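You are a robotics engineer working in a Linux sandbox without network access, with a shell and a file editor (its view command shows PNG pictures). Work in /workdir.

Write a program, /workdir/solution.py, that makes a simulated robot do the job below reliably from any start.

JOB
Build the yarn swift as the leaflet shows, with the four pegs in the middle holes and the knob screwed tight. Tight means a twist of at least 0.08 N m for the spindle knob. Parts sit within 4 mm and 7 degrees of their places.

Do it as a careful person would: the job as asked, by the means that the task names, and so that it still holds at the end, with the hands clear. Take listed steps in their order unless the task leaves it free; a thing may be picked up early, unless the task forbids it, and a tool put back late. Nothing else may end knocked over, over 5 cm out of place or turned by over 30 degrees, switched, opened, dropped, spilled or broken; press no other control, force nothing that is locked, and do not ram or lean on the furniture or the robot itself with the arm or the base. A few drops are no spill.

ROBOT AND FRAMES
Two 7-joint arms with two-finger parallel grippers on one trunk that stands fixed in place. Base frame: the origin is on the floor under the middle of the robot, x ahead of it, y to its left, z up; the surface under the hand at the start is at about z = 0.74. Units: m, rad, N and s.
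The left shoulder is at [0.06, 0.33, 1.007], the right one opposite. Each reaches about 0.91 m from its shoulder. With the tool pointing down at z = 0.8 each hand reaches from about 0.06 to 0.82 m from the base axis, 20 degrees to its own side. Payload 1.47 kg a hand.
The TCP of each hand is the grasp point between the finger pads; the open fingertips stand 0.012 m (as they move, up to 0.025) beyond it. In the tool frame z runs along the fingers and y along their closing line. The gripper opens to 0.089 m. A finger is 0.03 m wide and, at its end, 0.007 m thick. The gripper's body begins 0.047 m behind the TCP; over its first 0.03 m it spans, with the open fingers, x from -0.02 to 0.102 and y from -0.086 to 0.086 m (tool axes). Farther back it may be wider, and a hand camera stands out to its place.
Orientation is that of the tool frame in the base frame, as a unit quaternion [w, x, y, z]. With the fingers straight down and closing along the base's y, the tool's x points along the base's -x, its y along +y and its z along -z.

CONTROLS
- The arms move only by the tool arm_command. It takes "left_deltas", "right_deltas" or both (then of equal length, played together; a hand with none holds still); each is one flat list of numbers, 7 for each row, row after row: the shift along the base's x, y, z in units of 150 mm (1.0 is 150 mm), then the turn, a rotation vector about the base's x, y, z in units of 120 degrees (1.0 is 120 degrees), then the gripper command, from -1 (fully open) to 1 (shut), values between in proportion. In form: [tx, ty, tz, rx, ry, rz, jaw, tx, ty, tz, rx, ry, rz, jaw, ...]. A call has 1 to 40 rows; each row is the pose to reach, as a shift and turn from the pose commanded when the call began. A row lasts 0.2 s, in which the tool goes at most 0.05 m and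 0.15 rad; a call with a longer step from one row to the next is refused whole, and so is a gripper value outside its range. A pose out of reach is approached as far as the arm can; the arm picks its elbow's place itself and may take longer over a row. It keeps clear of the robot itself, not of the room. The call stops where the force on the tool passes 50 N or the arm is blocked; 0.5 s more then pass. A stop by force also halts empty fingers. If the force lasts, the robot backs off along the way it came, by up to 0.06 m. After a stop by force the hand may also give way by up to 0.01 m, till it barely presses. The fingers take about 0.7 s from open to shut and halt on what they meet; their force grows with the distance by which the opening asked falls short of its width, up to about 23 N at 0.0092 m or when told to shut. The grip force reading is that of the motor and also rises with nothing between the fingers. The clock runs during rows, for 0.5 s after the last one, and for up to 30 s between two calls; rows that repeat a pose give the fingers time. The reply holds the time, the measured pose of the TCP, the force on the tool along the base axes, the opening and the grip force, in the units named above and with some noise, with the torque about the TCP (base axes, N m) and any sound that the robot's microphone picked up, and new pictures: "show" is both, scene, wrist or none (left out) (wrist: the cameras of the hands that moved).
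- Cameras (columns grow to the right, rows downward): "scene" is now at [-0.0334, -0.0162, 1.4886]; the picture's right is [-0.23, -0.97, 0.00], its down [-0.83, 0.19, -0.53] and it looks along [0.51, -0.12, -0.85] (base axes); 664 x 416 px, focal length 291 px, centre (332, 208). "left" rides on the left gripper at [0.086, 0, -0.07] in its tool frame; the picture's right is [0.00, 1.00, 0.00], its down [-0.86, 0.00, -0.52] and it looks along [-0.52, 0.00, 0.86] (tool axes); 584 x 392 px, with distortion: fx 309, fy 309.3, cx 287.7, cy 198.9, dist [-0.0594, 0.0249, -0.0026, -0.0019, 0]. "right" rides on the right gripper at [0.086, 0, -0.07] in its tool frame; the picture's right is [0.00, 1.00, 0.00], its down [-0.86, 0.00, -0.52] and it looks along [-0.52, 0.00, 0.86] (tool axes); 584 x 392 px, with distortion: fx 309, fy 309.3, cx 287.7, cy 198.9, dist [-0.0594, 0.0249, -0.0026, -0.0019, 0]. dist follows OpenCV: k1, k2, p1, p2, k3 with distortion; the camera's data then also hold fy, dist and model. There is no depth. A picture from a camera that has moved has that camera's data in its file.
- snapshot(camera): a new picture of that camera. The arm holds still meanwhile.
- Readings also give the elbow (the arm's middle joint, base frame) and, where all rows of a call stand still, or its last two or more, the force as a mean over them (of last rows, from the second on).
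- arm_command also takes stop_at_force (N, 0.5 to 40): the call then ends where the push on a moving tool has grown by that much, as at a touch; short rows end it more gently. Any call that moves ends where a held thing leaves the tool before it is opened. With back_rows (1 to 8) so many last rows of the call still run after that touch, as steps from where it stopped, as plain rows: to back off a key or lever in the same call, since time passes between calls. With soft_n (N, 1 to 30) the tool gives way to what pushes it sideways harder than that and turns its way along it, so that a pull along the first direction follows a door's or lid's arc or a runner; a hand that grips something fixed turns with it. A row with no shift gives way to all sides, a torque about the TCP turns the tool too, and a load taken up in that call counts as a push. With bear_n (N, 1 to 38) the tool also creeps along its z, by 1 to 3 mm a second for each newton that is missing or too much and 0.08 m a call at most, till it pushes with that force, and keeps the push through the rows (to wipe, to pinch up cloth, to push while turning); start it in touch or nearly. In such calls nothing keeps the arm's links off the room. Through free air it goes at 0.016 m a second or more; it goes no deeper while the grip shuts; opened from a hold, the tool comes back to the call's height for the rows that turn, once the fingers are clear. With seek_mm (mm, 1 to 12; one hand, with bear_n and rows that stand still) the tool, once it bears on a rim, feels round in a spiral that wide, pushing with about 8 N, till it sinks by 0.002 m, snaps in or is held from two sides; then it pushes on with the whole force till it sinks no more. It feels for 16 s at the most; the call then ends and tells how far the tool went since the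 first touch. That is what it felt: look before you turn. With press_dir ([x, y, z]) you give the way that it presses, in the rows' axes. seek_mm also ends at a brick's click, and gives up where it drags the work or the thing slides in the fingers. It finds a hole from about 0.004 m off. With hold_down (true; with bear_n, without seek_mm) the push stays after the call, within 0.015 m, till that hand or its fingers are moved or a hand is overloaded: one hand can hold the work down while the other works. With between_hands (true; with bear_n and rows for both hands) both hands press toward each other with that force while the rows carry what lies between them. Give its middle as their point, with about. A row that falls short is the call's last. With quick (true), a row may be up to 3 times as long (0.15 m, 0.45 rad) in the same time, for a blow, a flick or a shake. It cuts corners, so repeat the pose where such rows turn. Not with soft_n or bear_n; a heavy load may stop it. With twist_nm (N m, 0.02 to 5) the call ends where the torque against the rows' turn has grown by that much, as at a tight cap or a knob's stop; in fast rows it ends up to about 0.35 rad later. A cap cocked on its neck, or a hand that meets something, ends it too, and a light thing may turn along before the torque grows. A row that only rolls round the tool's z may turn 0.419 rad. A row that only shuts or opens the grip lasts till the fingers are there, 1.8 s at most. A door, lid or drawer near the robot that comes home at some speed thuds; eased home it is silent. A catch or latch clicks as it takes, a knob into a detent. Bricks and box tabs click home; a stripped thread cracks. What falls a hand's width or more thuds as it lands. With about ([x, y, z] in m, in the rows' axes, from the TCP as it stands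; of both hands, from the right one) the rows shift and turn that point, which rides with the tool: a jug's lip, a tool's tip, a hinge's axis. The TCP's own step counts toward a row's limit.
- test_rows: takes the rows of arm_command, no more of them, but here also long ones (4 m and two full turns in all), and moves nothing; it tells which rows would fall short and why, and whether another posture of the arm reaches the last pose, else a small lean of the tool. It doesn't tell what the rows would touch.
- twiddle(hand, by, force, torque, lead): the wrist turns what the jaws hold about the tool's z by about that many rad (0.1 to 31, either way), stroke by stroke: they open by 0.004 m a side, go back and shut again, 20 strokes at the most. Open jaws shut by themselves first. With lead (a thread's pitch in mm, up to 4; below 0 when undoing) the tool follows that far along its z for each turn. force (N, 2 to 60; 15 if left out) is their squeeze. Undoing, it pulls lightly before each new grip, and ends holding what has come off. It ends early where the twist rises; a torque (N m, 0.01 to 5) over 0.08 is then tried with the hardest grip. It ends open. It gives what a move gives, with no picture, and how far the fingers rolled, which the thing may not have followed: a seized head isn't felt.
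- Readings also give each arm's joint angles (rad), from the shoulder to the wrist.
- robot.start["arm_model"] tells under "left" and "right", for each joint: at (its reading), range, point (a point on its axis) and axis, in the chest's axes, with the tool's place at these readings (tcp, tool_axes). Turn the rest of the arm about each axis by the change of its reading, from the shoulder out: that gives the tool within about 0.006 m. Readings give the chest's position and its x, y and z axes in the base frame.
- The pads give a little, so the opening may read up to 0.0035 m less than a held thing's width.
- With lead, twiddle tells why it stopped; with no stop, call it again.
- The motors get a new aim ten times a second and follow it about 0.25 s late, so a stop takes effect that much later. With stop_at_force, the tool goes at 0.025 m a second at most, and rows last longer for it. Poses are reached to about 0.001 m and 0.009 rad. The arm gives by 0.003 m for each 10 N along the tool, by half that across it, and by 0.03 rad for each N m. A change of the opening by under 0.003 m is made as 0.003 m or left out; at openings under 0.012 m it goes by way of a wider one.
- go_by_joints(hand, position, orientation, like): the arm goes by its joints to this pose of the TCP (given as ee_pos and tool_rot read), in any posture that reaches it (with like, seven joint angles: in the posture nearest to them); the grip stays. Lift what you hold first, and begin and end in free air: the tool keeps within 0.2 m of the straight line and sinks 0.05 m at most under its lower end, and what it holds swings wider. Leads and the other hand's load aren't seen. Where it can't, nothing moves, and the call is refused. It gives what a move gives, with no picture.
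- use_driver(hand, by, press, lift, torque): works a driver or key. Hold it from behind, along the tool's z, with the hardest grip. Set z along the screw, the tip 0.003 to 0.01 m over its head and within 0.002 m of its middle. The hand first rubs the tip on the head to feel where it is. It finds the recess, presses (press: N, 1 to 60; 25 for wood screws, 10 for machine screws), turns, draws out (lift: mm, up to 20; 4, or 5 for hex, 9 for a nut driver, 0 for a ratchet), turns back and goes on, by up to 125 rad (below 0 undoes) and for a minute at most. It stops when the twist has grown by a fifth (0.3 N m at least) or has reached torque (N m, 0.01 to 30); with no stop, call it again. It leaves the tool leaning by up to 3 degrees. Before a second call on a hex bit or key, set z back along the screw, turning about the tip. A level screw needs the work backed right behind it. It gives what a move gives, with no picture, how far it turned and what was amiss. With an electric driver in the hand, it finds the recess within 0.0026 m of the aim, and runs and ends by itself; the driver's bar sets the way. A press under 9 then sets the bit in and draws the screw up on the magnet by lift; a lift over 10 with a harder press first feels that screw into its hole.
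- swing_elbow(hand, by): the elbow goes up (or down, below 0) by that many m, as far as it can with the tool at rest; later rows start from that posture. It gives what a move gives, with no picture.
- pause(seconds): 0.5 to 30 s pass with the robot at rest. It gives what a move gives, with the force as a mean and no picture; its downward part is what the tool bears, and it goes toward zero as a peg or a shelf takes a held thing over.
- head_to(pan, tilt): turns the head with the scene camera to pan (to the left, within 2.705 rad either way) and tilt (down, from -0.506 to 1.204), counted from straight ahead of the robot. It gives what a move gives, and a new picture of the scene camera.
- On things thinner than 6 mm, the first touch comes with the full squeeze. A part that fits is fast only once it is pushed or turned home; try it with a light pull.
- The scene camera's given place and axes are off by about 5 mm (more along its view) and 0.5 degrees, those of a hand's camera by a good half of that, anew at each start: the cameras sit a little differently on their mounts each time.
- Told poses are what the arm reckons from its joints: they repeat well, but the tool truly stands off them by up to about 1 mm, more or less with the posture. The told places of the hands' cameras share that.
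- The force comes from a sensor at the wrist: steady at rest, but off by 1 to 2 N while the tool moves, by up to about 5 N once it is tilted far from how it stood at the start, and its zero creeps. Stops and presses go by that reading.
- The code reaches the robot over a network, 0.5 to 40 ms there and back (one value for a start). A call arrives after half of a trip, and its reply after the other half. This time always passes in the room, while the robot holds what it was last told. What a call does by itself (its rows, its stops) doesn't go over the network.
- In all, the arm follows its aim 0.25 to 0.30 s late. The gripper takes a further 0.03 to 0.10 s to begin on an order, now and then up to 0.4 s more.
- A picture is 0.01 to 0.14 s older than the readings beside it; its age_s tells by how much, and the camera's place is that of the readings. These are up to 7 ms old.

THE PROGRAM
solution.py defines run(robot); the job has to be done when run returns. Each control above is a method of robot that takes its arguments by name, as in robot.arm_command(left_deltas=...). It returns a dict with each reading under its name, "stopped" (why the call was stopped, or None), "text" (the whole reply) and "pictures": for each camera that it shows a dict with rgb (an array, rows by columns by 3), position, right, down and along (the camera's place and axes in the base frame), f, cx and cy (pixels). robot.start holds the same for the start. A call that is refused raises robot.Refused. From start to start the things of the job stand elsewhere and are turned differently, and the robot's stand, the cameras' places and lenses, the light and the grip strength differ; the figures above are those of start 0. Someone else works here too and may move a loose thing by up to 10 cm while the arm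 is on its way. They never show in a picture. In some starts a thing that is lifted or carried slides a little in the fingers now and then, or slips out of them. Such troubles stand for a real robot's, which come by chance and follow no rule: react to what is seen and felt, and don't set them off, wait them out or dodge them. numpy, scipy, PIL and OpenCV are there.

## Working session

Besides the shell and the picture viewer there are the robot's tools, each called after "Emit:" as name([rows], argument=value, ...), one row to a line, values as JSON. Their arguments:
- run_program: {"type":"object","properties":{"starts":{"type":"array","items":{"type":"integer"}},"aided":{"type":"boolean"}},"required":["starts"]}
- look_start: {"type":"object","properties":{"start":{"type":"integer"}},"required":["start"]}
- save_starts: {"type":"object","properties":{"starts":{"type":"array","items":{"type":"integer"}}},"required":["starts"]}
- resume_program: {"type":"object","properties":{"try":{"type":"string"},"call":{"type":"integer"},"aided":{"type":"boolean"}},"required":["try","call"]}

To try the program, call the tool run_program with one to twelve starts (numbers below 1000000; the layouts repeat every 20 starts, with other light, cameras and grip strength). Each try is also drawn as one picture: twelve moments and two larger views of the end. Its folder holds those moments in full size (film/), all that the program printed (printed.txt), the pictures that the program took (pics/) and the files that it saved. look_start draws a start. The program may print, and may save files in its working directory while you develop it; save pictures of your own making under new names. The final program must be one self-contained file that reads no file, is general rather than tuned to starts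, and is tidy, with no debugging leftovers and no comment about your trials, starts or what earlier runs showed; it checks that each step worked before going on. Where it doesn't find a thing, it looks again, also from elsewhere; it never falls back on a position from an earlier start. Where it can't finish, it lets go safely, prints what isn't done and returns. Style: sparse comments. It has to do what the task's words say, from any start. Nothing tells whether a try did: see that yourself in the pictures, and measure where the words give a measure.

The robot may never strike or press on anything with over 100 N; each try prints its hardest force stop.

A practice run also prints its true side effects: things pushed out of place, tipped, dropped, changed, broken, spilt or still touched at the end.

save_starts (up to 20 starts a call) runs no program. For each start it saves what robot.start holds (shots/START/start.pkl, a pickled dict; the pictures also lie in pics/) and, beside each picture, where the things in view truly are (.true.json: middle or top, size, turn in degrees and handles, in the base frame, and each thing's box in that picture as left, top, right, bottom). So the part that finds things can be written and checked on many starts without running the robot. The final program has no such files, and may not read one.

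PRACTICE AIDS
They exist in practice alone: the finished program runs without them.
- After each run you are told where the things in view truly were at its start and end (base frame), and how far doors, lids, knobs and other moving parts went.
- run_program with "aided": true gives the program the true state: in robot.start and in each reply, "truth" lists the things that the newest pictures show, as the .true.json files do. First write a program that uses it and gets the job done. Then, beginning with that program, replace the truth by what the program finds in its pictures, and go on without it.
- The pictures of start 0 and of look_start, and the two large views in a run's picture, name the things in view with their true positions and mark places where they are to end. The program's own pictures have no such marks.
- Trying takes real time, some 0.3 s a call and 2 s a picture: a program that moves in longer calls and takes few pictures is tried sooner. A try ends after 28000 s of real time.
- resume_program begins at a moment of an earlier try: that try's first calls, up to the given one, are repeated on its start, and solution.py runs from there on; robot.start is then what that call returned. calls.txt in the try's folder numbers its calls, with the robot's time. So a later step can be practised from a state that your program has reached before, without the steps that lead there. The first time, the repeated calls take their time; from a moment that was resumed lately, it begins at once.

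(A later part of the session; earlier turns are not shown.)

```bash
cd /workdir && ls && wc -l src/* && cat mk.sh dbg.py dev.py mont.py && cat src/a_geom.py src/b_shapes.py src/c_fit.py
```

```text
__pycache__
base.py
dbg.py
dev.py
e1.py
e2.py
e3.py
mk.sh
mont.py
pics
runs
shots
solution.py
src
start0
t1.py
t2.py
t3.py
t4.py
t5.py
t6.py
v
   71 src/a_geom.py
  139 src/b_shapes.py
  149 src/c_fit.py
  104 src/d_find.py
  144 src/e_hand.py
   63 src/f_room.py
  433 src/g_job.py
 1103 total
cd /workdir; cat src/[a-z]_*.py > solution.py; [ "$1" = final ] || cat dbg.py $1 >> solution.py; python3 -m py_compile solution.py


import pickle as _pk, os as _os, time as _time
np.set_printoptions(precision=3, suppress=True, linewidth=220)
_n = [0]
_clock = [0.0, 0]
def _draw(view, bodies, others, k=2):
    im = cv2.resize(view.rgb[..., ::-1], None, fx=k, fy=k, interpolation=cv2.INTER_CUBIC)
    for b in bodies:
        p, px, n = view.edges(b, list(bodies) + list(others))
        if len(p) == 0: continue
        o, c = view.search(px, n, 2.5)
        for q, oo, cc in zip(px, o, c):
            cv2.circle(im, tuple(np.round(((q + 0.5) * k - 0.5) * 16).astype(int)), 18, (0, 255, 0) if abs(oo) < 0.6 and cc > 6 else (0, 255, 255) if abs(oo) < 1.2 and cc > 6 else (0, 0, 255), -1, cv2.LINE_AA, 4)
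    return im
def log(*w):
    if w[0] == 'track':
        _, view, bodies, others, score = w
        _n[0] += 1
        print('   [%d] track %s%s %.2f' % (_n[0], bodies[0].name, '+%d' % (len(bodies) - 1) if len(bodies) > 1 else '', score), bodies[0].T[:3, 3].round(4) * 1000, '%.1f' % np.degrees(yaw_of(bodies[0].T)))
        if score < 0.8 and (len(bodies) > 1 or score > 0):
            cv2.imwrite('t%03d.jpg' % _n[0], _draw(view, bodies, others))
        return
    print('#%d %.0fs' % (_clock[1], _clock[0]), *[round(float(x), 4) if isinstance(x, (float, np.floating)) else x for x in w])
class _Proxy:
    def __init__(s, r): s.__dict__['r'] = r
    def __getattr__(s, k):
        f = getattr(s.r, k)
        if k in ('start', 'Refused'): return f
        def g(**kw):
            out = f(**kw); _clock[1] += 1; _clock[0] = out.get('clock', _clock[0])
            extra = [l for l in out['text'].split('\n') if not l.startswith(('left', 'right', 'chest', 'head', 'clock', 'taken'))]
            extra = [l for l in extra if 'changed by as much' not in l]
            if extra: print('   !!', _clock[1], k, extra)
            return out
        return g
_run = run
def run(robot):
    _run(_Proxy(robot))
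import glob, pickle, json, sys, os
def load(*names):
    g = {}
    for n in names: exec(compile(open(n).read(), n, 'exec'), g)
    return g
import sys,cv2,numpy as np
def mont(files,out,cols=2,scale=1.0,crop=None):
    ims=[]
    for f in files:
        im=cv2.imread(f)
        if crop: im=im[crop[1]:crop[3],crop[0]:crop[2]]
        im=cv2.resize(im,None,fx=scale,fy=scale,interpolation=cv2.INTER_CUBIC if scale>1 else cv2.INTER_AREA)
        cv2.putText(im,f[-28:],(3,12),0,0.4,(0,255,255),1)
        ims.append(im)
    h=max(i.shape[0] for i in ims);w=max(i.shape[1] for i in ims)
    rows=(len(ims)+cols-1)//cols
    M=np.zeros((rows*h,cols*w,3),np.uint8)
    for k,i in enumerate(ims): M[k//cols*h:k//cols*h+i.shape[0],k%cols*w:k%cols*w+i.shape[1]]=i
    cv2.imwrite(out,M)
if __name__=='__main__':
    mont(sys.argv[4:],sys.argv[1],int(sys.argv[2]),float(sys.argv[3]))
"""Builds the yarn swift: crossed feet, spacer ring, crossed arms, knob, and a peg in each middle hole."""
import cv2
import numpy as np
from scipy.spatial.transform import Rotation

TABLE = 0.74
UP = np.array([0.0, 0.0, 1.0])
DOWN = np.diag([-1.0, 1.0, -1.0])


# ---------------------------------------------------------------- geometry

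def turn(vector):
    return cv2.Rodrigues(np.asarray(vector, float))[0]


def turn_vector(matrix):
    return Rotation.from_matrix(matrix).as_rotvec()


def pose(place, rotation=None):
    T = np.eye(4)
    T[:3, 3] = place
    if rotation is not None:
        T[:3, :3] = rotation
    return T


def flat(x, y, z, yaw=0.0):
    return pose([x, y, z], turn(UP * yaw))


def downward(x, y, z, yaw):
    return pose([x, y, z], turn(UP * yaw) @ DOWN)


def inverse(T):
    return pose(-T[:3, :3].T @ T[:3, 3], T[:3, :3].T)


def apply(T, points):
    return np.asarray(points, float) @ T[:3, :3].T + T[:3, 3]


def shifted(T, shift):
    return pose(T[:3, 3] + shift, T[:3, :3])


def at_height(T, z):
    return shifted(T, UP * (z - T[2, 3]))


def yaw_of(T):
    return np.arctan2(-T[0, 1], T[1, 1])


def lean_of(T):
    return np.arccos(np.clip(abs(T[2, 2]), 0, 1))


def wrap(angle, period=2 * np.pi):
    return (angle + period / 2) % period - period / 2


def unit(v):
    return v / np.maximum(np.linalg.norm(v, axis=-1, keepdims=True), 1e-12)


def apart(A, B):
    return np.linalg.norm(A[:2, 3] - B[:2, 3])


# ---------------------------------------------------------------- shapes

CREASE, OUTLINE, HOLE = 0, 1, 2


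class Shape:
    """Edges to look for in pictures, and solids that hide them. The origin is the middle of the underside."""

    def __init__(self):
        self.rows, self.boxes, self.drums, self.flanks = [], [], [], []

    def edge(self, point, along, face_a, face_b, depth_a=1.0, depth_b=1.0, kind=0):
        self.rows.append(np.r_[point, along, face_a, face_b, depth_a, depth_b, kind])

    def line(self, a, b, *faces):
        a, b = np.array(a, float), np.array(b, float)
        count = max(2, int(np.linalg.norm(b - a) / 0.004))
        for t in (np.arange(count) + 0.75) / (count + 0.5):
            self.edge(a + (b - a) * t, unit(b - a), *faces)

    def circle(self, x, z, radius, face_a, face_b, kind):
        count = int(np.clip(radius * 3200, 16, 56))
        for angle in np.arange(count) * 2 * np.pi / count:
            out = np.array([np.cos(angle), np.sin(angle), 0])
            self.edge([x, 0, z] + out * radius, np.cross(UP, out),
                      out * face_a[0] + UP * face_a[1], out * face_b[0] + UP * face_b[1], kind=kind)

    def hole(self, x, z, radius, facing=1):
        self.circle(x, z, radius, (0, facing), (0, facing), HOLE)
        return self

    def turned(self, profile):
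        """A round body from its (radius, z) profile, bottom to top."""
        profile = np.array(profile, float)
        steps = unit(np.diff(profile, axis=0))
        normals = [(0, -1)] + [(s[1], -s[0]) for s in steps] + [(0, 1)]
        for i, (radius, z) in enumerate(profile):
            self.circle(0, z, radius, normals[i], normals[i + 1], OUTLINE)
        for (r0, z0), (r1, z1) in zip(profile, profile[1:]):
            self.drums.append((z0, z1, min(r0, r1)))
            if z1 - z0 > 0.005:
                self.flanks.append((r0, z0, r1, z1))
        return self

    def block(self, x0, x1, width, z0, z1):
        self.boxes.append((np.array([x0, -width / 2, z0]), np.array([x1, width / 2, z1])))

    def edges(self, eye):
        """Points, tangents and kinds of the edges that face a camera at eye."""
        rows = np.array(self.rows)
        sight = eye - rows[:, :3]
        square = (sight ** 2).sum(1)
        seen = [(sight * rows[:, 6 + 3 * i:9 + 3 * i]).sum(1) * rows[:, 12 + i] / square for i in (0, 1)]
        thin = [(s > -0.001) & (s < 0.011) for s in seen]
        outline = (seen[0] > 0) != (seen[1] > 0)
        keep = (np.maximum(*seen) > 0) & (outline | (rows[:, 14] != OUTLINE))
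        keep &= (rows[:, 14] != CREASE) | ~(thin[0] | thin[1])
        points, tangents = [rows[keep, :3]], [rows[keep, 3:6]]
        kinds = [np.where(outline, OUTLINE, rows[:, 14])[keep]]
        reach, bearing = np.hypot(*eye[:2]), np.arctan2(eye[1], eye[0])
        for r0, z0, r1, z1 in self.flanks:
            cosine = (r0 + (r1 - r0) * (eye[2] - z0) / (z1 - z0)) / max(reach, 1e-6)
            if abs(cosine) < 0.95:
                count = max(3, int((z1 - z0) / 0.002))
                t = ((np.arange(count) + 0.5) / count)[:, None]
                for angle in (bearing - np.arccos(cosine), bearing + np.arccos(cosine)):
                    out = np.array([np.cos(angle), np.sin(angle), 0])
                    a, b = out * r0 + UP * z0, out * r1 + UP * z1
                    points.append(a + (b - a) * t)
                    tangents.append(np.tile(unit(b - a), (count, 1)))
                    kinds.append(np.full(count, OUTLINE))
        return np.vstack(points), np.vstack(tangents), np.concatenate(kinds)

    def hulls(self):
        """The corners of each convex solid."""
        ring = np.array([[np.cos(a), np.sin(a), 0] for a in np.arange(12) * np.pi / 6])
        hulls = [np.array(np.meshgrid(*zip(low, high))).reshape(3, -1).T for low, high in self.boxes]
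        return hulls + [np.vstack([ring * r + UP * z0, ring * r + UP * z1]) for z0, z1, r in self.drums]

    def hides(self, points, eye, grow):
        """Which points lie behind the solids, grown by a margin."""
        ray = eye - points
        ray = np.where(np.abs(ray) < 1e-9, 1e-9, ray)
        hidden = np.zeros(len(points), bool)
        for low, high in self.boxes:
            a, b = (low - grow - points) / ray, (high + grow - points) / ray
            hidden |= np.maximum(np.minimum(a, b).max(1), 0) < np.minimum(np.maximum(a, b).min(1), 1)
        for z0, z1, radius in self.drums:
            a, b = (z0 - grow - points[:, 2]) / ray[:, 2], (z1 + grow - points[:, 2]) / ray[:, 2]
            first, last = np.maximum(np.minimum(a, b), 0), np.minimum(np.maximum(a, b), 1)
            t = np.clip(-(points[:, :2] * ray[:, :2]).sum(1) / (ray[:, :2] ** 2).sum(1), first, last)
            near = np.linalg.norm(points[:, :2] + ray[:, :2] * t[:, None], axis=1)
            hidden |= (first < last) & (near < radius + grow)
        return hidden


def plank(length, width, height, notch=0.0, notch_up=True, holes=(), bore=0.0):
    """A bar with a half-lap notch in its middle."""
    shape = Shape()
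    X, Y, Z = np.eye(3)
    l, w, n, half = length / 2, width / 2, notch / 2, height / 2
    cut, whole, way = (height, 0.0, Z) if notch_up else (0.0, height, -Z)
    for s in (-1, 1):
        shape.block(*sorted((s * n, s * l)), width, 0, height)
        shape.line([-l, s * w, whole], [l, s * w, whole], -way, s * Y, width, height)
        for z, face in ((cut, way), (whole, -way)):
            shape.line([s * l, -w, z], [s * l, w, z], face, s * X, length, height)
        for t in (-1, 1):
            shape.line([s * n, t * w, cut], [s * l, t * w, cut], way, t * Y, width, height)
            shape.line([s * l, t * w, 0], [s * l, t * w, height], s * X, t * Y, width, length)
        if notch:
            shape.line([s * n, -w, cut], [s * n, w, cut], way, -s * X, length, half)
            shape.line([-n, s * w, half], [n, s * w, half], way, s * Y, width, half)
    shape.block(-n - 0.001, n + 0.001, width, *sorted((whole, half)))
    for x, radius in holes:
        shape.hole(x, height, radius)
    if bore:
        shape.hole(0, half if notch_up else height, bore)
    return shape


FOOT, ARM = (0.22, 0.036, 0.018), (0.32, 0.030, 0.016)
RING_HEIGHT, KNOB_HEIGHT, PEG_LENGTH, TENON, SPINDLE = 0.020, 0.022, 0.090, 0.015, 0.064
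HOLDER, HOLDER_PITCH, MIDDLE_HOLE = (0.096, 0.096, 0.022), 0.056, 0.11
ARM_HOLES = [(s * x, 0.00475) for x in (0.08, MIDDLE_HOLE, 0.14) for s in (-1, 1)]
SHAPES = {
    'spindle foot': plank(*FOOT, notch=0.037),
    'cross foot': plank(*FOOT, notch=0.037, notch_up=False, bore=0.00455),
    'ring': Shape().turned([(0.0213, 0), (0.023, 0.0018), (0.023, 0.0182), (0.0213, RING_HEIGHT)]).hole(0, 0.0195, 0.0047),
    'lower arm': plank(*ARM, notch=0.031, holes=ARM_HOLES, bore=0.0045),
    'upper arm': plank(*ARM, notch=0.031, notch_up=False, holes=ARM_HOLES, bore=0.0045),
    'knob': Shape().turned([(0.009, 0), (0.015, 0.005), (0.015, 0.018), (0.011, KNOB_HEIGHT)]),
    'holder': plank(*HOLDER),
    'peg': Shape().turned([(0.0034, 0), (0.0043, 0.0015), (0.0043, TENON - 1e-5), (0.0079, TENON),
                           (0.0068, 0.085), (0.0045, PEG_LENGTH)]),
}
SHAPES['spindle foot'].drums.append((0.009, SPINDLE, 0.004))


# ---------------------------------------------------------------- cameras and edge fitting

class Body:
    def __init__(self, shape, T, name=''):
        self.shape, self.T, self.name = shape, T, name


def part(name, T):
    return Body(SHAPES[name], T, name)


class View:
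    """A picture with its camera. mount is the camera's shared correction; fingers hide part of the picture."""

    def __init__(self, picture, mount, fingers=()):
        self.rgb = np.asarray(picture['rgb'])
        u, _, v = np.linalg.svd(np.array([picture['right'], picture['down'], picture['along']], float).T)
        self.told, self.mount, self.fingers = pose(picture['position'], u @ v), mount, list(fingers)
        self.focal = np.array([picture['f'], picture.get('fy', picture['f'])], float)
        self.centre = np.array([picture['cx'], picture['cy']], float)
        self.dist = np.array(picture.get('dist', np.zeros(5)), float)
        self.size = np.array(self.rgb.shape[1::-1])
        self.smooth = cv2.GaussianBlur(self.rgb.astype(np.float32), (0, 0), 0.7)
        self.tones = self.smooth @ np.float32([[0.33, 1.4, -0.5], [0.33, -1.4, -0.5], [0.33, 0, 1.0]])

    @property
    def T(self):
        return self.told @ self.mount.T

    def project(self, points):
        local = apply(inverse(self.T), points)
        depth = np.maximum(local[..., 2], 1e-3)
        x, y = local[..., 0] / depth, local[..., 1] / depth
        k1, k2, p1, p2, k3 = self.dist
        r = np.minimum(x * x + y * y, 2.0)
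        radial = 1 + r * (k1 + r * (k2 + r * k3))
        bent = np.stack([x * radial + 2 * p1 * x * y + p2 * (r + 2 * np.minimum(x * x, 2)),
                         y * radial + 2 * p2 * x * y + p1 * (r + 2 * np.minimum(y * y, 2))], -1)
        return np.clip(bent * self.focal + self.centre, -2e4, 2e4)

    def inside(self, pixels, margin=0):
        return ((pixels >= margin) & (pixels <= self.size - 1 - margin)).all(-1)

    def silhouettes(self, bodies, grow=0):
        mask = np.zeros(self.rgb.shape[:2], np.uint8)
        for body in bodies:
            for hull in body.shape.hulls():
                cv2.fillConvexPoly(mask, cv2.convexHull(np.int32(self.project(apply(body.T, hull)).round())), 1)
        return cv2.dilate(mask, np.ones((2 * grow + 1, 2 * grow + 1), np.uint8)) > 0

    def edges(self, body, others):
        """The body's visible edge points, with their pixels and picture normals."""
        eye = self.T[:3, 3]
        points, tangents, kinds = body.shape.edges(apply(inverse(body.T), eye))
        points, tangents = apply(body.T, points), tangents @ body.T[:3, :3].T
        pixels = self.project(points)
        along = self.project(points + tangents * 1e-4) - pixels
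        keep = self.inside(pixels, 5)
        for other in {body, *others, *self.fingers}:
            back, test = inverse(other.T), keep & (kinds != HOLE) if other is body else keep
            grow = -0.0003 if other is body else 0.0005
            keep[test] = ~other.shape.hides(apply(back, points[test]), apply(back, eye), grow)
        along = unit(along[keep])
        return points[keep], pixels[keep], np.stack([-along[:, 1], along[:, 0]], 1)

    def search(self, pixels, normals, reach):
        """Offset along each normal to the picture's edge, and that edge's contrast."""
        steps = np.arange(-reach - 1.5, reach + 1.6, 0.5)
        along = normals[:, ::-1] * [1, -1]
        profile = 0
        for side in (-1.0, 0.0, 1.0):
            grid = np.float32((pixels + along * side)[:, None] + normals[:, None] * steps[:, None])
            profile = profile + cv2.remap(self.tones, grid, None, cv2.INTER_CUBIC, borderMode=cv2.BORDER_REPLICATE) / 3
        slope = np.linalg.norm(profile[:, 4:] - profile[:, :-4], axis=2)
        left, middle, right, steps = slope[:, :-2], slope[:, 1:-1], slope[:, 2:], steps[3:-3]
        merit = np.where((middle >= left) & (middle > right), middle, 0) / (1 + (steps / reach) ** 2)
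        i, best = np.arange(len(pixels)), merit.argmax(1)
        left, middle, right = left[i, best], middle[i, best], right[i, best]
        offset = steps[best] + 0.25 * np.clip((right - left) / np.maximum(2 * middle - left - right, 1e-6), -1, 1)
        return offset, np.where(merit[i, best] > 0, middle, 0)

    def measure(self, body, others, reach):
        """Per edge point: its place, how its pixel moves with it, offset to the picture's edge, weight."""
        points, pixels, normals = self.edges(body, others)
        if len(points) == 0:
            return np.zeros((0, 3)), np.zeros((0, 3)), np.zeros(0), np.zeros(0)
        offset, contrast = self.search(pixels, normals, reach)
        slope = np.stack([((self.project(points + e * 1e-5) - pixels) * normals).sum(1) / 1e-5 for e in np.eye(3)], 1)
        return points, slope, offset, np.clip((contrast - 5) / 25, 0, 1)


class Group:
    """Bodies that move as one; spread tells how far they may shift along and turn about the frame's axes."""

    def __init__(self, bodies, spread, frame=None):
        self.bodies, self.spread = list(bodies), np.array(spread, float)
        self.frame = pose(bodies[0].T[:3, 3]) if frame is None else frame

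    def move(self, motion):
        self.frame = motion @ self.frame
        for body in self.bodies:
            body.T = motion @ body.T


def leverage(frame, points, slope):
    return np.hstack([slope @ frame[:3, :3], np.cross(points - frame[:3, 3], slope) @ frame[:3, :3]])


def fit(views, groups, others=(), reaches=(6, 4, 2.5, 2, 2), mount_spread=None):
    """Moves the groups, and with mount_spread the camera's mount, till the edges lie on those of the pictures."""
    bodies = [body for group in groups for body in group.bodies] + list(others)
    spread = np.concatenate([group.spread for group in groups] + [np.zeros(6) if mount_spread is None else mount_spread])
    moved = np.zeros(len(spread))
    for reach in reaches:
        rows, offsets, weights = [], [], []
        for view in views:
            for g, group in enumerate(groups):
                for body in group.bodies:
                    points, slope, offset, weight = view.measure(body, bodies, reach)
                    J = np.zeros((len(points), len(spread)))
                    J[:, 6 * g:6 * g + 6] = leverage(group.frame, points, slope)
                    J[:, -6:] = -leverage(view.T, points, slope)
                    rows.append(J * spread)
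                    offsets.append(offset)
                    weights.append(weight)
        J, offset, weight = np.vstack(rows), np.concatenate(offsets), np.concatenate(weights)
        step = np.zeros(len(spread))
        for scale in np.geomspace(reach, max(0.5, reach / 5), 6):
            w = weight / (1 + ((offset - J @ step) / scale) ** 2) ** 2
            step = np.linalg.solve(J.T @ (J * w[:, None]) + np.eye(len(spread)), J.T @ (w * offset) - moved)
        moved += step
        changes = [pose(d[:3], turn(d[3:])) for d in (step * spread).reshape(-1, 6)]
        for group, change in zip(groups, changes):
            group.move(group.frame @ change @ inverse(group.frame))
        if mount_spread is not None:
            views[0].mount.T = views[0].mount.T @ changes[-1]


def agreement(view, bodies, others=()):
    """The share of edge points that lie on edges of the picture, in the level direction that is borne out worst."""
    measured = [view.measure(body, [*bodies, *others], 2.5) for body in bodies]
    slope, offset, weight = (np.concatenate([m[i] for m in measured]) for i in (1, 2, 3))
    found = (np.abs(offset) < 1.2) & (weight > 0.04)
    level = unit(slope[:, :2])
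    headings = yaw_of(bodies[0].T) + np.array([0, np.pi / 2])
    shares = (level @ np.array([np.cos(headings), np.sin(headings)])) ** 2
    return float((found @ shares / (shares.sum(0) + 1.5)).min())
```

```bash
cd /workdir && cat src/d_find.py src/e_hand.py src/f_room.py
```

```text
# ---------------------------------------------------------------- finding things by colour and outline

CELL = 0.0025
GRID_X, GRID_Y = np.meshgrid(np.arange(0.05, 1.05, CELL), np.arange(-0.85, 0.75, CELL), indexing='ij')
CORNER = np.array([GRID_X[0, 0], GRID_Y[0, 0]])
# colour, length, width (0 for a disc) and the height at which the outline is sought
LOOKS = {
    'spindle foot': ('dark', 0.22, 0.036, 0.010), 'cross foot': ('dark', 0.22, 0.036, 0.010),
    'lower arm': ('light', 0.32, 0.030, 0.009), 'upper arm': ('light', 0.32, 0.030, 0.009),
    'ring': ('teal', 0.046, 0, 0.010), 'knob': ('pink', 0.030, 0, 0.011),
    'holder': ('holder', 0.096, 0.096, 0.014), 'peg': ('dark', 0.086, 0.014, 0.008),
}


def cell_of(points):
    index = np.int32(((np.asarray(points)[..., :2] - CORNER) / CELL).round())
    return np.clip(index[..., 0], 0, GRID_X.shape[0] - 1), np.clip(index[..., 1], 0, GRID_X.shape[1] - 1)


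def ramp(value, zero, one):
    return np.clip((value - zero) / (one - zero), 0, 1)


def colours(view):
    """How much each pixel looks like each material, judged against the table's green."""
    if not hasattr(view, 'colours'):
        log = np.log(view.smooth + 8)
        red, blue, light = log[..., 0] - log[..., 1], log[..., 2] - log[..., 1], log.mean(2)
        green = (red < -0.02) & (red > -0.3) & (blue < -0.04) & (blue > -0.4) & (light > 3.9)
        if green.mean() > 0.01:
            red, blue = red - np.median(red[green]), blue - np.median(blue[green])
        glare = ramp(view.smooth[..., 1], 235, 252)
        table = ramp(np.hypot(red, blue), 0.13, 0.07) * (light > 3.3)
        small = [cv2.resize(np.float32(a), None, fx=0.125, fy=0.125, interpolation=cv2.INTER_AREA) for a in (table * light, table)]
        total, count = (cv2.GaussianBlur(a, (0, 0), 5) + 1e-3 * a.mean() + 1e-9 for a in small)
        light = light - cv2.resize(total / count, tuple(view.size))
        wood = ramp(red, 0.14, 0.26) * ramp(blue, 0.14, 0.06)
        pale = ramp(light - 1.2 * (blue + 0.17), -0.5, -0.15)
        view.colours = {'table': table, 'glare': glare, 'light': wood * pale, 'dark': wood * (1 - pale),
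                        'holder': wood * (0.6 + 0.4 * pale) * ramp(blue, -0.03, -0.10),
                        'teal': ramp(red, -0.15, -0.32), 'pink': ramp(red, 0.2, 0.35) * ramp(blue, 0.10, 0.2)}
    return view.colours


def from_above(view, images, z, window=np.s_[:, :]):
    """Picture-sized images, laid onto the level plane at z."""
    x, y = GRID_X[window], GRID_Y[window]
    pixels = np.float32(view.project(np.dstack([x, y, np.full(x.shape, z)])))
    return [cv2.remap(np.float32(image), pixels, None, cv2.INTER_LINEAR) for image in images]


def stencil(length, width, yaw):
    """Weights for the inside of an outline and for a band round it."""
    half = int((np.hypot(length, width) / 2 + 0.03) / CELL)
    x, y = np.mgrid[-half:half + 1, -half:half + 1] * CELL
    along = np.abs(x * np.cos(yaw) + y * np.sin(yaw)) - length / 2
    out = np.maximum(along, np.abs(y * np.cos(yaw) - x * np.sin(yaw)) - width / 2) if width else np.hypot(x, y) - length / 2
    weight = 1 + 2.0 * (along > -0.02) * (length > 2 * width > 0)
    inner, band = ramp(out, 0.002, -0.004) * weight, ramp(out, 0.002, 0.008) * (out < 0.018) * weight
    return np.float32(inner / inner.sum()), np.float32(band / band.sum())


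def candidates(view, name, known=(), near=None, radius=0.18, z=TABLE, count=3):
    """Likely (score, pose) of a part lying at height z, best first; known bodies are left out of the picture."""
    colour, length, width, height = LOOKS[name]
    window = np.s_[:, :]
    if near is not None:
        span = radius + length / 2 + 0.03
        (i0, i1), (j0, j1) = cell_of([near[:2] - span, near[:2] + span])
        window = np.s_[i0:i1 + 1, j0:j1 + 1]
    seen = ~view.silhouettes([*known, *view.fingers], 1)
    own, table = colours(view)[colour], colours(view)['table']
    inner, outer = from_above(view, [seen * (1.5 * own - 0.5), seen * (0.3 + 0.7 * table - 1.3 * own)], z + height, window)
    yaws = np.arange(0, np.pi / 2 if length == width else np.pi, 0.05 if length > 0.1 else 0.08) if width else [0.0]
    best, best_yaw = np.full(inner.shape, -9.0), np.zeros(inner.shape)
    for yaw in yaws:
        fill, band = (cv2.filter2D(image, -1, kernel, borderType=cv2.BORDER_CONSTANT)
                      for image, kernel in zip((inner, outer), stencil(length, width, yaw)))
        score = np.minimum(fill, (fill + band) / 2)
        best_yaw[score > best] = yaw
        best = np.maximum(best, score)
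    x, y, found = GRID_X[window], GRID_Y[window], []
    if near is not None:
        best[np.hypot(x - near[0], y - near[1]) > radius] = -9
    for _ in range(count):
        at = np.unravel_index(best.argmax(), best.shape)
        if best[at] < 0.3:
            break
        T = flat(x[at], y[at], z, best_yaw[at])
        found.append((float(best[at]), T))
        local = apply(inverse(T), np.dstack([x, y, 0 * x]))
        best[(np.abs(local[..., 0]) < length * 0.7) & (np.abs(local[..., 1]) < (width or length) * 0.8)] = -9
    return found


def notch_shows(view, body):
    """How sharply the brightness changes along a bar's top, round the ends of its notch."""
    height = body.shape.boxes[0][1][2]
    x, y = np.meshgrid(np.arange(-0.036, 0.0361, 0.001), np.linspace(-0.010, 0.010, 9))
    pixels = np.float32(view.project(apply(body.T, np.dstack([x, y, np.full(x.shape, height)]))))
    light = np.log(cv2.remap(view.tones[..., 0].copy(), pixels, None, cv2.INTER_LINEAR) + 8).mean(0)
    return float(np.abs(light[4:] - light[:-4])[np.abs(x[0, 2:-2]) > 0.012].mean())


# ---------------------------------------------------------------- arms

def finger_reach(opening):
    """How far the fingertips stand beyond the TCP."""
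    return 0.025 - 0.013 * (opening / 0.089) ** 3


def fingers_at(opening):
    """The solids of the fingers, as they hide things from the hand's camera."""
    shape, half, tip = Shape(), opening / 2, finger_reach(opening)
    for s in (-1, 1):
        for x, inner, outer, z0, z1 in ((0.0165, 0.0, 0.008, tip - 0.045, tip),
                                        (0.0105, 0.0, 0.014, tip - 0.060, tip - 0.007),
                                        (0.0190, 0.002, 0.040, tip - 0.085, tip - 0.044)):
            y0, y1 = sorted((s * (half + inner), s * (half + outer)))
            shape.boxes.append((np.array([-x, y0, z0]), np.array([x, y1, z1])))
    return shape


def gripper_points(opening):
    """Points on the outside of the gripper, its camera and the wrist, in the tool frame."""
    half, tip = opening / 2, finger_reach(opening)
    side = [(half, tip), (half + 0.007, tip), (half + 0.013, tip - 0.008), (half + 0.014, -0.01),
            (half + 0.026, -0.025), (0.05 + half * 0.4, -0.035), (0.068 + half * 0.4, -0.047)]
    points = [(x, s * y, z) for y, z in side for s in (-1, 1) for x in (-0.015, -0.005, 0.005, 0.015)]
    points += [(x, y, -0.047) for x in np.arange(-0.02, 0.021, 0.01) for y in np.arange(-0.04, 0.041, 0.01)]
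    points += [(x, y, -0.047) for x in np.linspace(0.03, 0.102, 8) for y in (-0.02, -0.007, 0.007, 0.02)]
    points += [(0.108, y, z) for y in (-0.02, 0.02) for z in (-0.07, -0.1)]
    points += [(r * np.cos(a), r * np.sin(a), z) for r, z in ((0.04, -0.077), (0.052, -0.11), (0.06, -0.16), (0.07, -0.22))
               for a in np.arange(20) * np.pi / 10]
    return np.array(points)


class Hand:
    def __init__(self, robot, side):
        self.robot, self.side = robot, side
        self.sign = 1 if side == 'left' else -1
        self.model = {key: np.array(value) for key, value in robot.start['arm_model'][side].items()}
        self.chest = pose(robot.start['chest position'], np.array(robot.start['chest axes']).T)
        self.shoulder = apply(self.chest, self.model['point'][0])
        self.rest = downward(0.30, self.sign * 0.48, 1.03, np.pi)
        self.mount = Body(None, np.eye(4))
        self.calibrated, self.held, self.hold = False, None, None
        self.note(robot.start)
        self.jaw = float(np.clip(1 - 2 * self.opening / 0.0888, -1, 1))

    def note(self, reply):
        self.reply = reply
        w, x, y, z = reply[self.side + '_tool_rot']
        self.T = pose(reply[self.side + '_ee_pos'], Rotation.from_quat([x, y, z, w]).as_matrix())
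        self.joints = np.array(reply[self.side + '_joint angles'])
        self.opening = reply[self.side + '_opening']
        self.force = np.array(reply.get(self.side + '_mean force', reply[self.side + '_contact_force']))
        if self.held:
            self.held.T = self.T @ self.hold
        return reply

    def forward(self, joints):
        """The tool's pose and its Jacobian at these joint angles."""
        T, axes, points = self.chest, [], []
        for angle, axis, point in zip(joints - self.model['at'], self.model['axis'], self.model['point']):
            axes.append(T[:3, :3] @ axis)
            points.append(apply(T, point))
            T = T @ pose(point, turn(axis * angle)) @ pose(-point)
        T = T @ pose(self.model['tcp'], self.model['tool_axes'].T)
        return T, np.hstack([np.cross(axes, T[:3, 3] - points), axes]).T

    def bearing(self, T):
        return np.arctan2(T[1, 3] - self.shoulder[1], T[0, 3] - self.shoulder[0])

    def wrist(self, T):
        """The last joint's turn, about the vertical, with the elbow up."""
        return wrap(yaw_of(T) - self.bearing(T) - np.pi)

    def slack(self, T):
        """How far a pose lies inside the arm's reach, in m; below 0 it is out of reach."""
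        flange = T[:3, 3] - 0.247 * T[:3, 2] - self.shoulder
        out = np.hypot(*flange[:2])
        span = np.hypot(out - 0.076 * abs(T[2, 2]), flange[2] - 0.076 * (T[:2, 2] @ flange[:2]) / out)
        return min(0.648 - span, out - 0.17, 0.2 * (2.8 - 0.8 * lean_of(T) - abs(self.wrist(T))))

    def posture(self, T):
        """Joint angles for a pose with the elbow up, or None."""
        joints = np.array([-self.sign * self.bearing(T), 0, 0, 2.0, 0, 1.1, self.sign * self.wrist(T)])
        for _ in range(40):
            now, J = self.forward(joints)
            miss = np.r_[T[:3, 3] - now[:3, 3], turn_vector(T[:3, :3] @ now[:3, :3].T)]
            if np.abs(miss).max() < 3e-4:
                low, high = self.model['range'].T
                return joints if ((joints > low + 0.05) & (joints < high - 0.05)).all() else None
            J[:, 2] = 0
            joints = joints + np.clip(J.T @ np.linalg.solve(J @ J.T + 1e-4 * np.eye(6), miss), -0.4, 0.4)
        return None

    def line(self, start, end, step):
        """Poses from start to end, turning the way that keeps the wrist off its stop."""
        swing = wrap(self.bearing(end) - self.bearing(start)) + self.wrist(end) - self.wrist(start)
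        lean = turn_vector(start[:3, :3].T @ turn(-UP * swing) @ end[:3, :3])
        shift = end[:3, 3] - start[:3, 3]
        count = int(max(np.linalg.norm(shift) / step, (abs(swing) + np.linalg.norm(lean)) / 0.14)) + 1
        return [pose(start[:3, 3] + shift * t, turn(UP * swing * t) @ start[:3, :3] @ turn(lean * t))
                for t in np.arange(1, count + 1) / count]

    def follow(self, poses, **options):
        """Plays the poses as rows; tells whether a call was stopped."""
        while poses:
            count = 1
            while count < min(len(poses), 40) and np.trace(poses[count][:3, :3] @ self.T[:3, :3].T) > -0.9:
                count += 1
            rows = [np.r_[(T[:3, 3] - self.T[:3, 3]) / 0.15,
                          turn_vector(T[:3, :3] @ self.T[:3, :3].T) / np.radians(120), self.jaw] for T in poses[:count]]
            self.note(self.robot.arm_command(**{self.side + '_deltas': np.concatenate(rows).tolist()}, **options))
            if self.reply['stopped']:
                return True
            poses = poses[count:]
        return False

    def move(self, *targets, step=0.04, rest=1, **options):
        poses = [self.T]
        for target in targets:
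            poses += self.line(poses[-1], target, step)
        return self.follow(poses[1:] + poses[-1:] * rest, **options)

    def grip(self, opening):
        self.jaw = float(np.clip(1 - 2 * opening / 0.089, -1, 1))
        self.move(rest=2)

    def look(self):
        picture = self.robot.snapshot(camera=self.side)['pictures'][self.side]
        return View(picture, self.mount, [Body(fingers_at(self.opening), self.T)])

    def straighten(self, T):
        """Goes to a pose in free air, in the posture with the elbow up."""
        joints = self.posture(T)
        if joints is None:
            return
        x, y, z, w = Rotation.from_matrix(T[:3, :3]).as_quat().tolist()
        try:
            self.note(self.robot.go_by_joints(hand=self.side, position=T[:3, 3].tolist(), orientation=[w, x, y, z],
                                              like=joints.tolist()))
        except self.robot.Refused:
            self.note(self.robot.swing_elbow(hand=self.side, by=0.3))


# ---------------------------------------------------------------- free space

def distance_map(mask):
    return cv2.distanceTransform(np.uint8(~mask), cv2.DIST_L2, 5) * CELL


def underside(body):
    """Points on a part's outside, in its own frame, for keeping it clear of things."""
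    if body.shape.boxes:
        _, length, width, _ = LOOKS[body.name]
        return np.array([(x, y, 0) for x in np.linspace(-length / 2, length / 2, 29) for y in (-width / 2, 0, width / 2)])
    return np.vstack(body.shape.hulls() + [np.outer(np.linspace(0, body.shape.drums[-1][1], 8), UP)])


class Room:
    """The table's top, the leaning leaflets and the other things on it, as the head camera shows them."""
    CLUTTER_HEIGHT, LEAFLET_SLOPE = 0.04, np.radians(58)

    def __init__(self, view, known):
        shown = colours(view)
        green, glare, parts = (a > 0.5 for a in from_above(
            view, [shown['table'], shown['glare'], view.silhouettes(known, 3)], TABLE))
        opened = cv2.morphologyEx(np.uint8(green | parts), cv2.MORPH_OPEN, np.ones((5, 5), np.uint8))
        _, labels, stats, _ = cv2.connectedComponentsWithStats(opened)
        main = (labels == 1 + stats[1:, cv2.CC_STAT_AREA].argmax()) & green
        corners = cv2.boxPoints(cv2.minAreaRect(cv2.findNonZero(np.uint8(main))))
        top = cv2.fillConvexPoly(np.zeros(green.shape, np.uint8), np.int32(corners.round()), 1) > 0
        self.to_edge = distance_map(~top)
        other = (self.to_edge > 0.012) & ~green & ~parts
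        large = cv2.morphologyEx(np.uint8(other), cv2.MORPH_OPEN, np.ones((17, 41), np.uint8))
        _, labels = cv2.connectedComponents(large)
        rear = GRID_X[top].max() - 0.05
        leaflets = np.isin(labels, labels[(large > 0) & (GRID_X > rear)])
        front = np.where(leaflets, GRID_X, rear + 0.15).min(0)
        self.leaflet_front = cv2.erode(front[None], np.ones((1, 21), np.uint8))[0]
        self.to_clutter = distance_map(other & ~glare & (GRID_X < self.leaflet_front))

    def gaps(self, points, bodies):
        """Each point's distance from the nearest thing; all things count as reaching down to the table."""
        i, j = cell_of(points)
        height = points[..., 2] - TABLE
        gap = np.hypot(self.to_clutter[i, j], np.maximum(height - self.CLUTTER_HEIGHT, 0))
        slope = self.LEAFLET_SLOPE
        leaflet = (self.leaflet_front[j] - points[..., 0]) * np.sin(slope) + height * np.cos(slope)
        gap = np.minimum(gap, np.maximum(leaflet, height - 0.27))
        for body in bodies:
            local = apply(inverse(body.T), points)
            if body.T[2, 2] < 0.9:
                hull = np.vstack(body.shape.hulls())
                low, high = hull.min(0), hull.max(0)
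                out = np.maximum(np.maximum(low - local, local - high), 0)
                gap = np.minimum(gap, np.linalg.norm(out, axis=-1))
                continue
            for low, high in body.shape.boxes:
                out = np.maximum(local - high, [1, 1, 0] * (low - local) - UP)
                gap = np.minimum(gap, np.linalg.norm(np.maximum(out, 0), axis=-1) + np.minimum(out.max(-1), 0))
            if body.shape.drums:
                out = np.hypot(local[..., 0], local[..., 1]) - max(r for _, _, r in body.shape.drums)
                over = local[..., 2] - body.shape.drums[-1][1]
                gap = np.minimum(gap, np.hypot(np.maximum(out, 0), np.maximum(over, 0)) + np.minimum(np.maximum(out, over), 0))
        return gap
```

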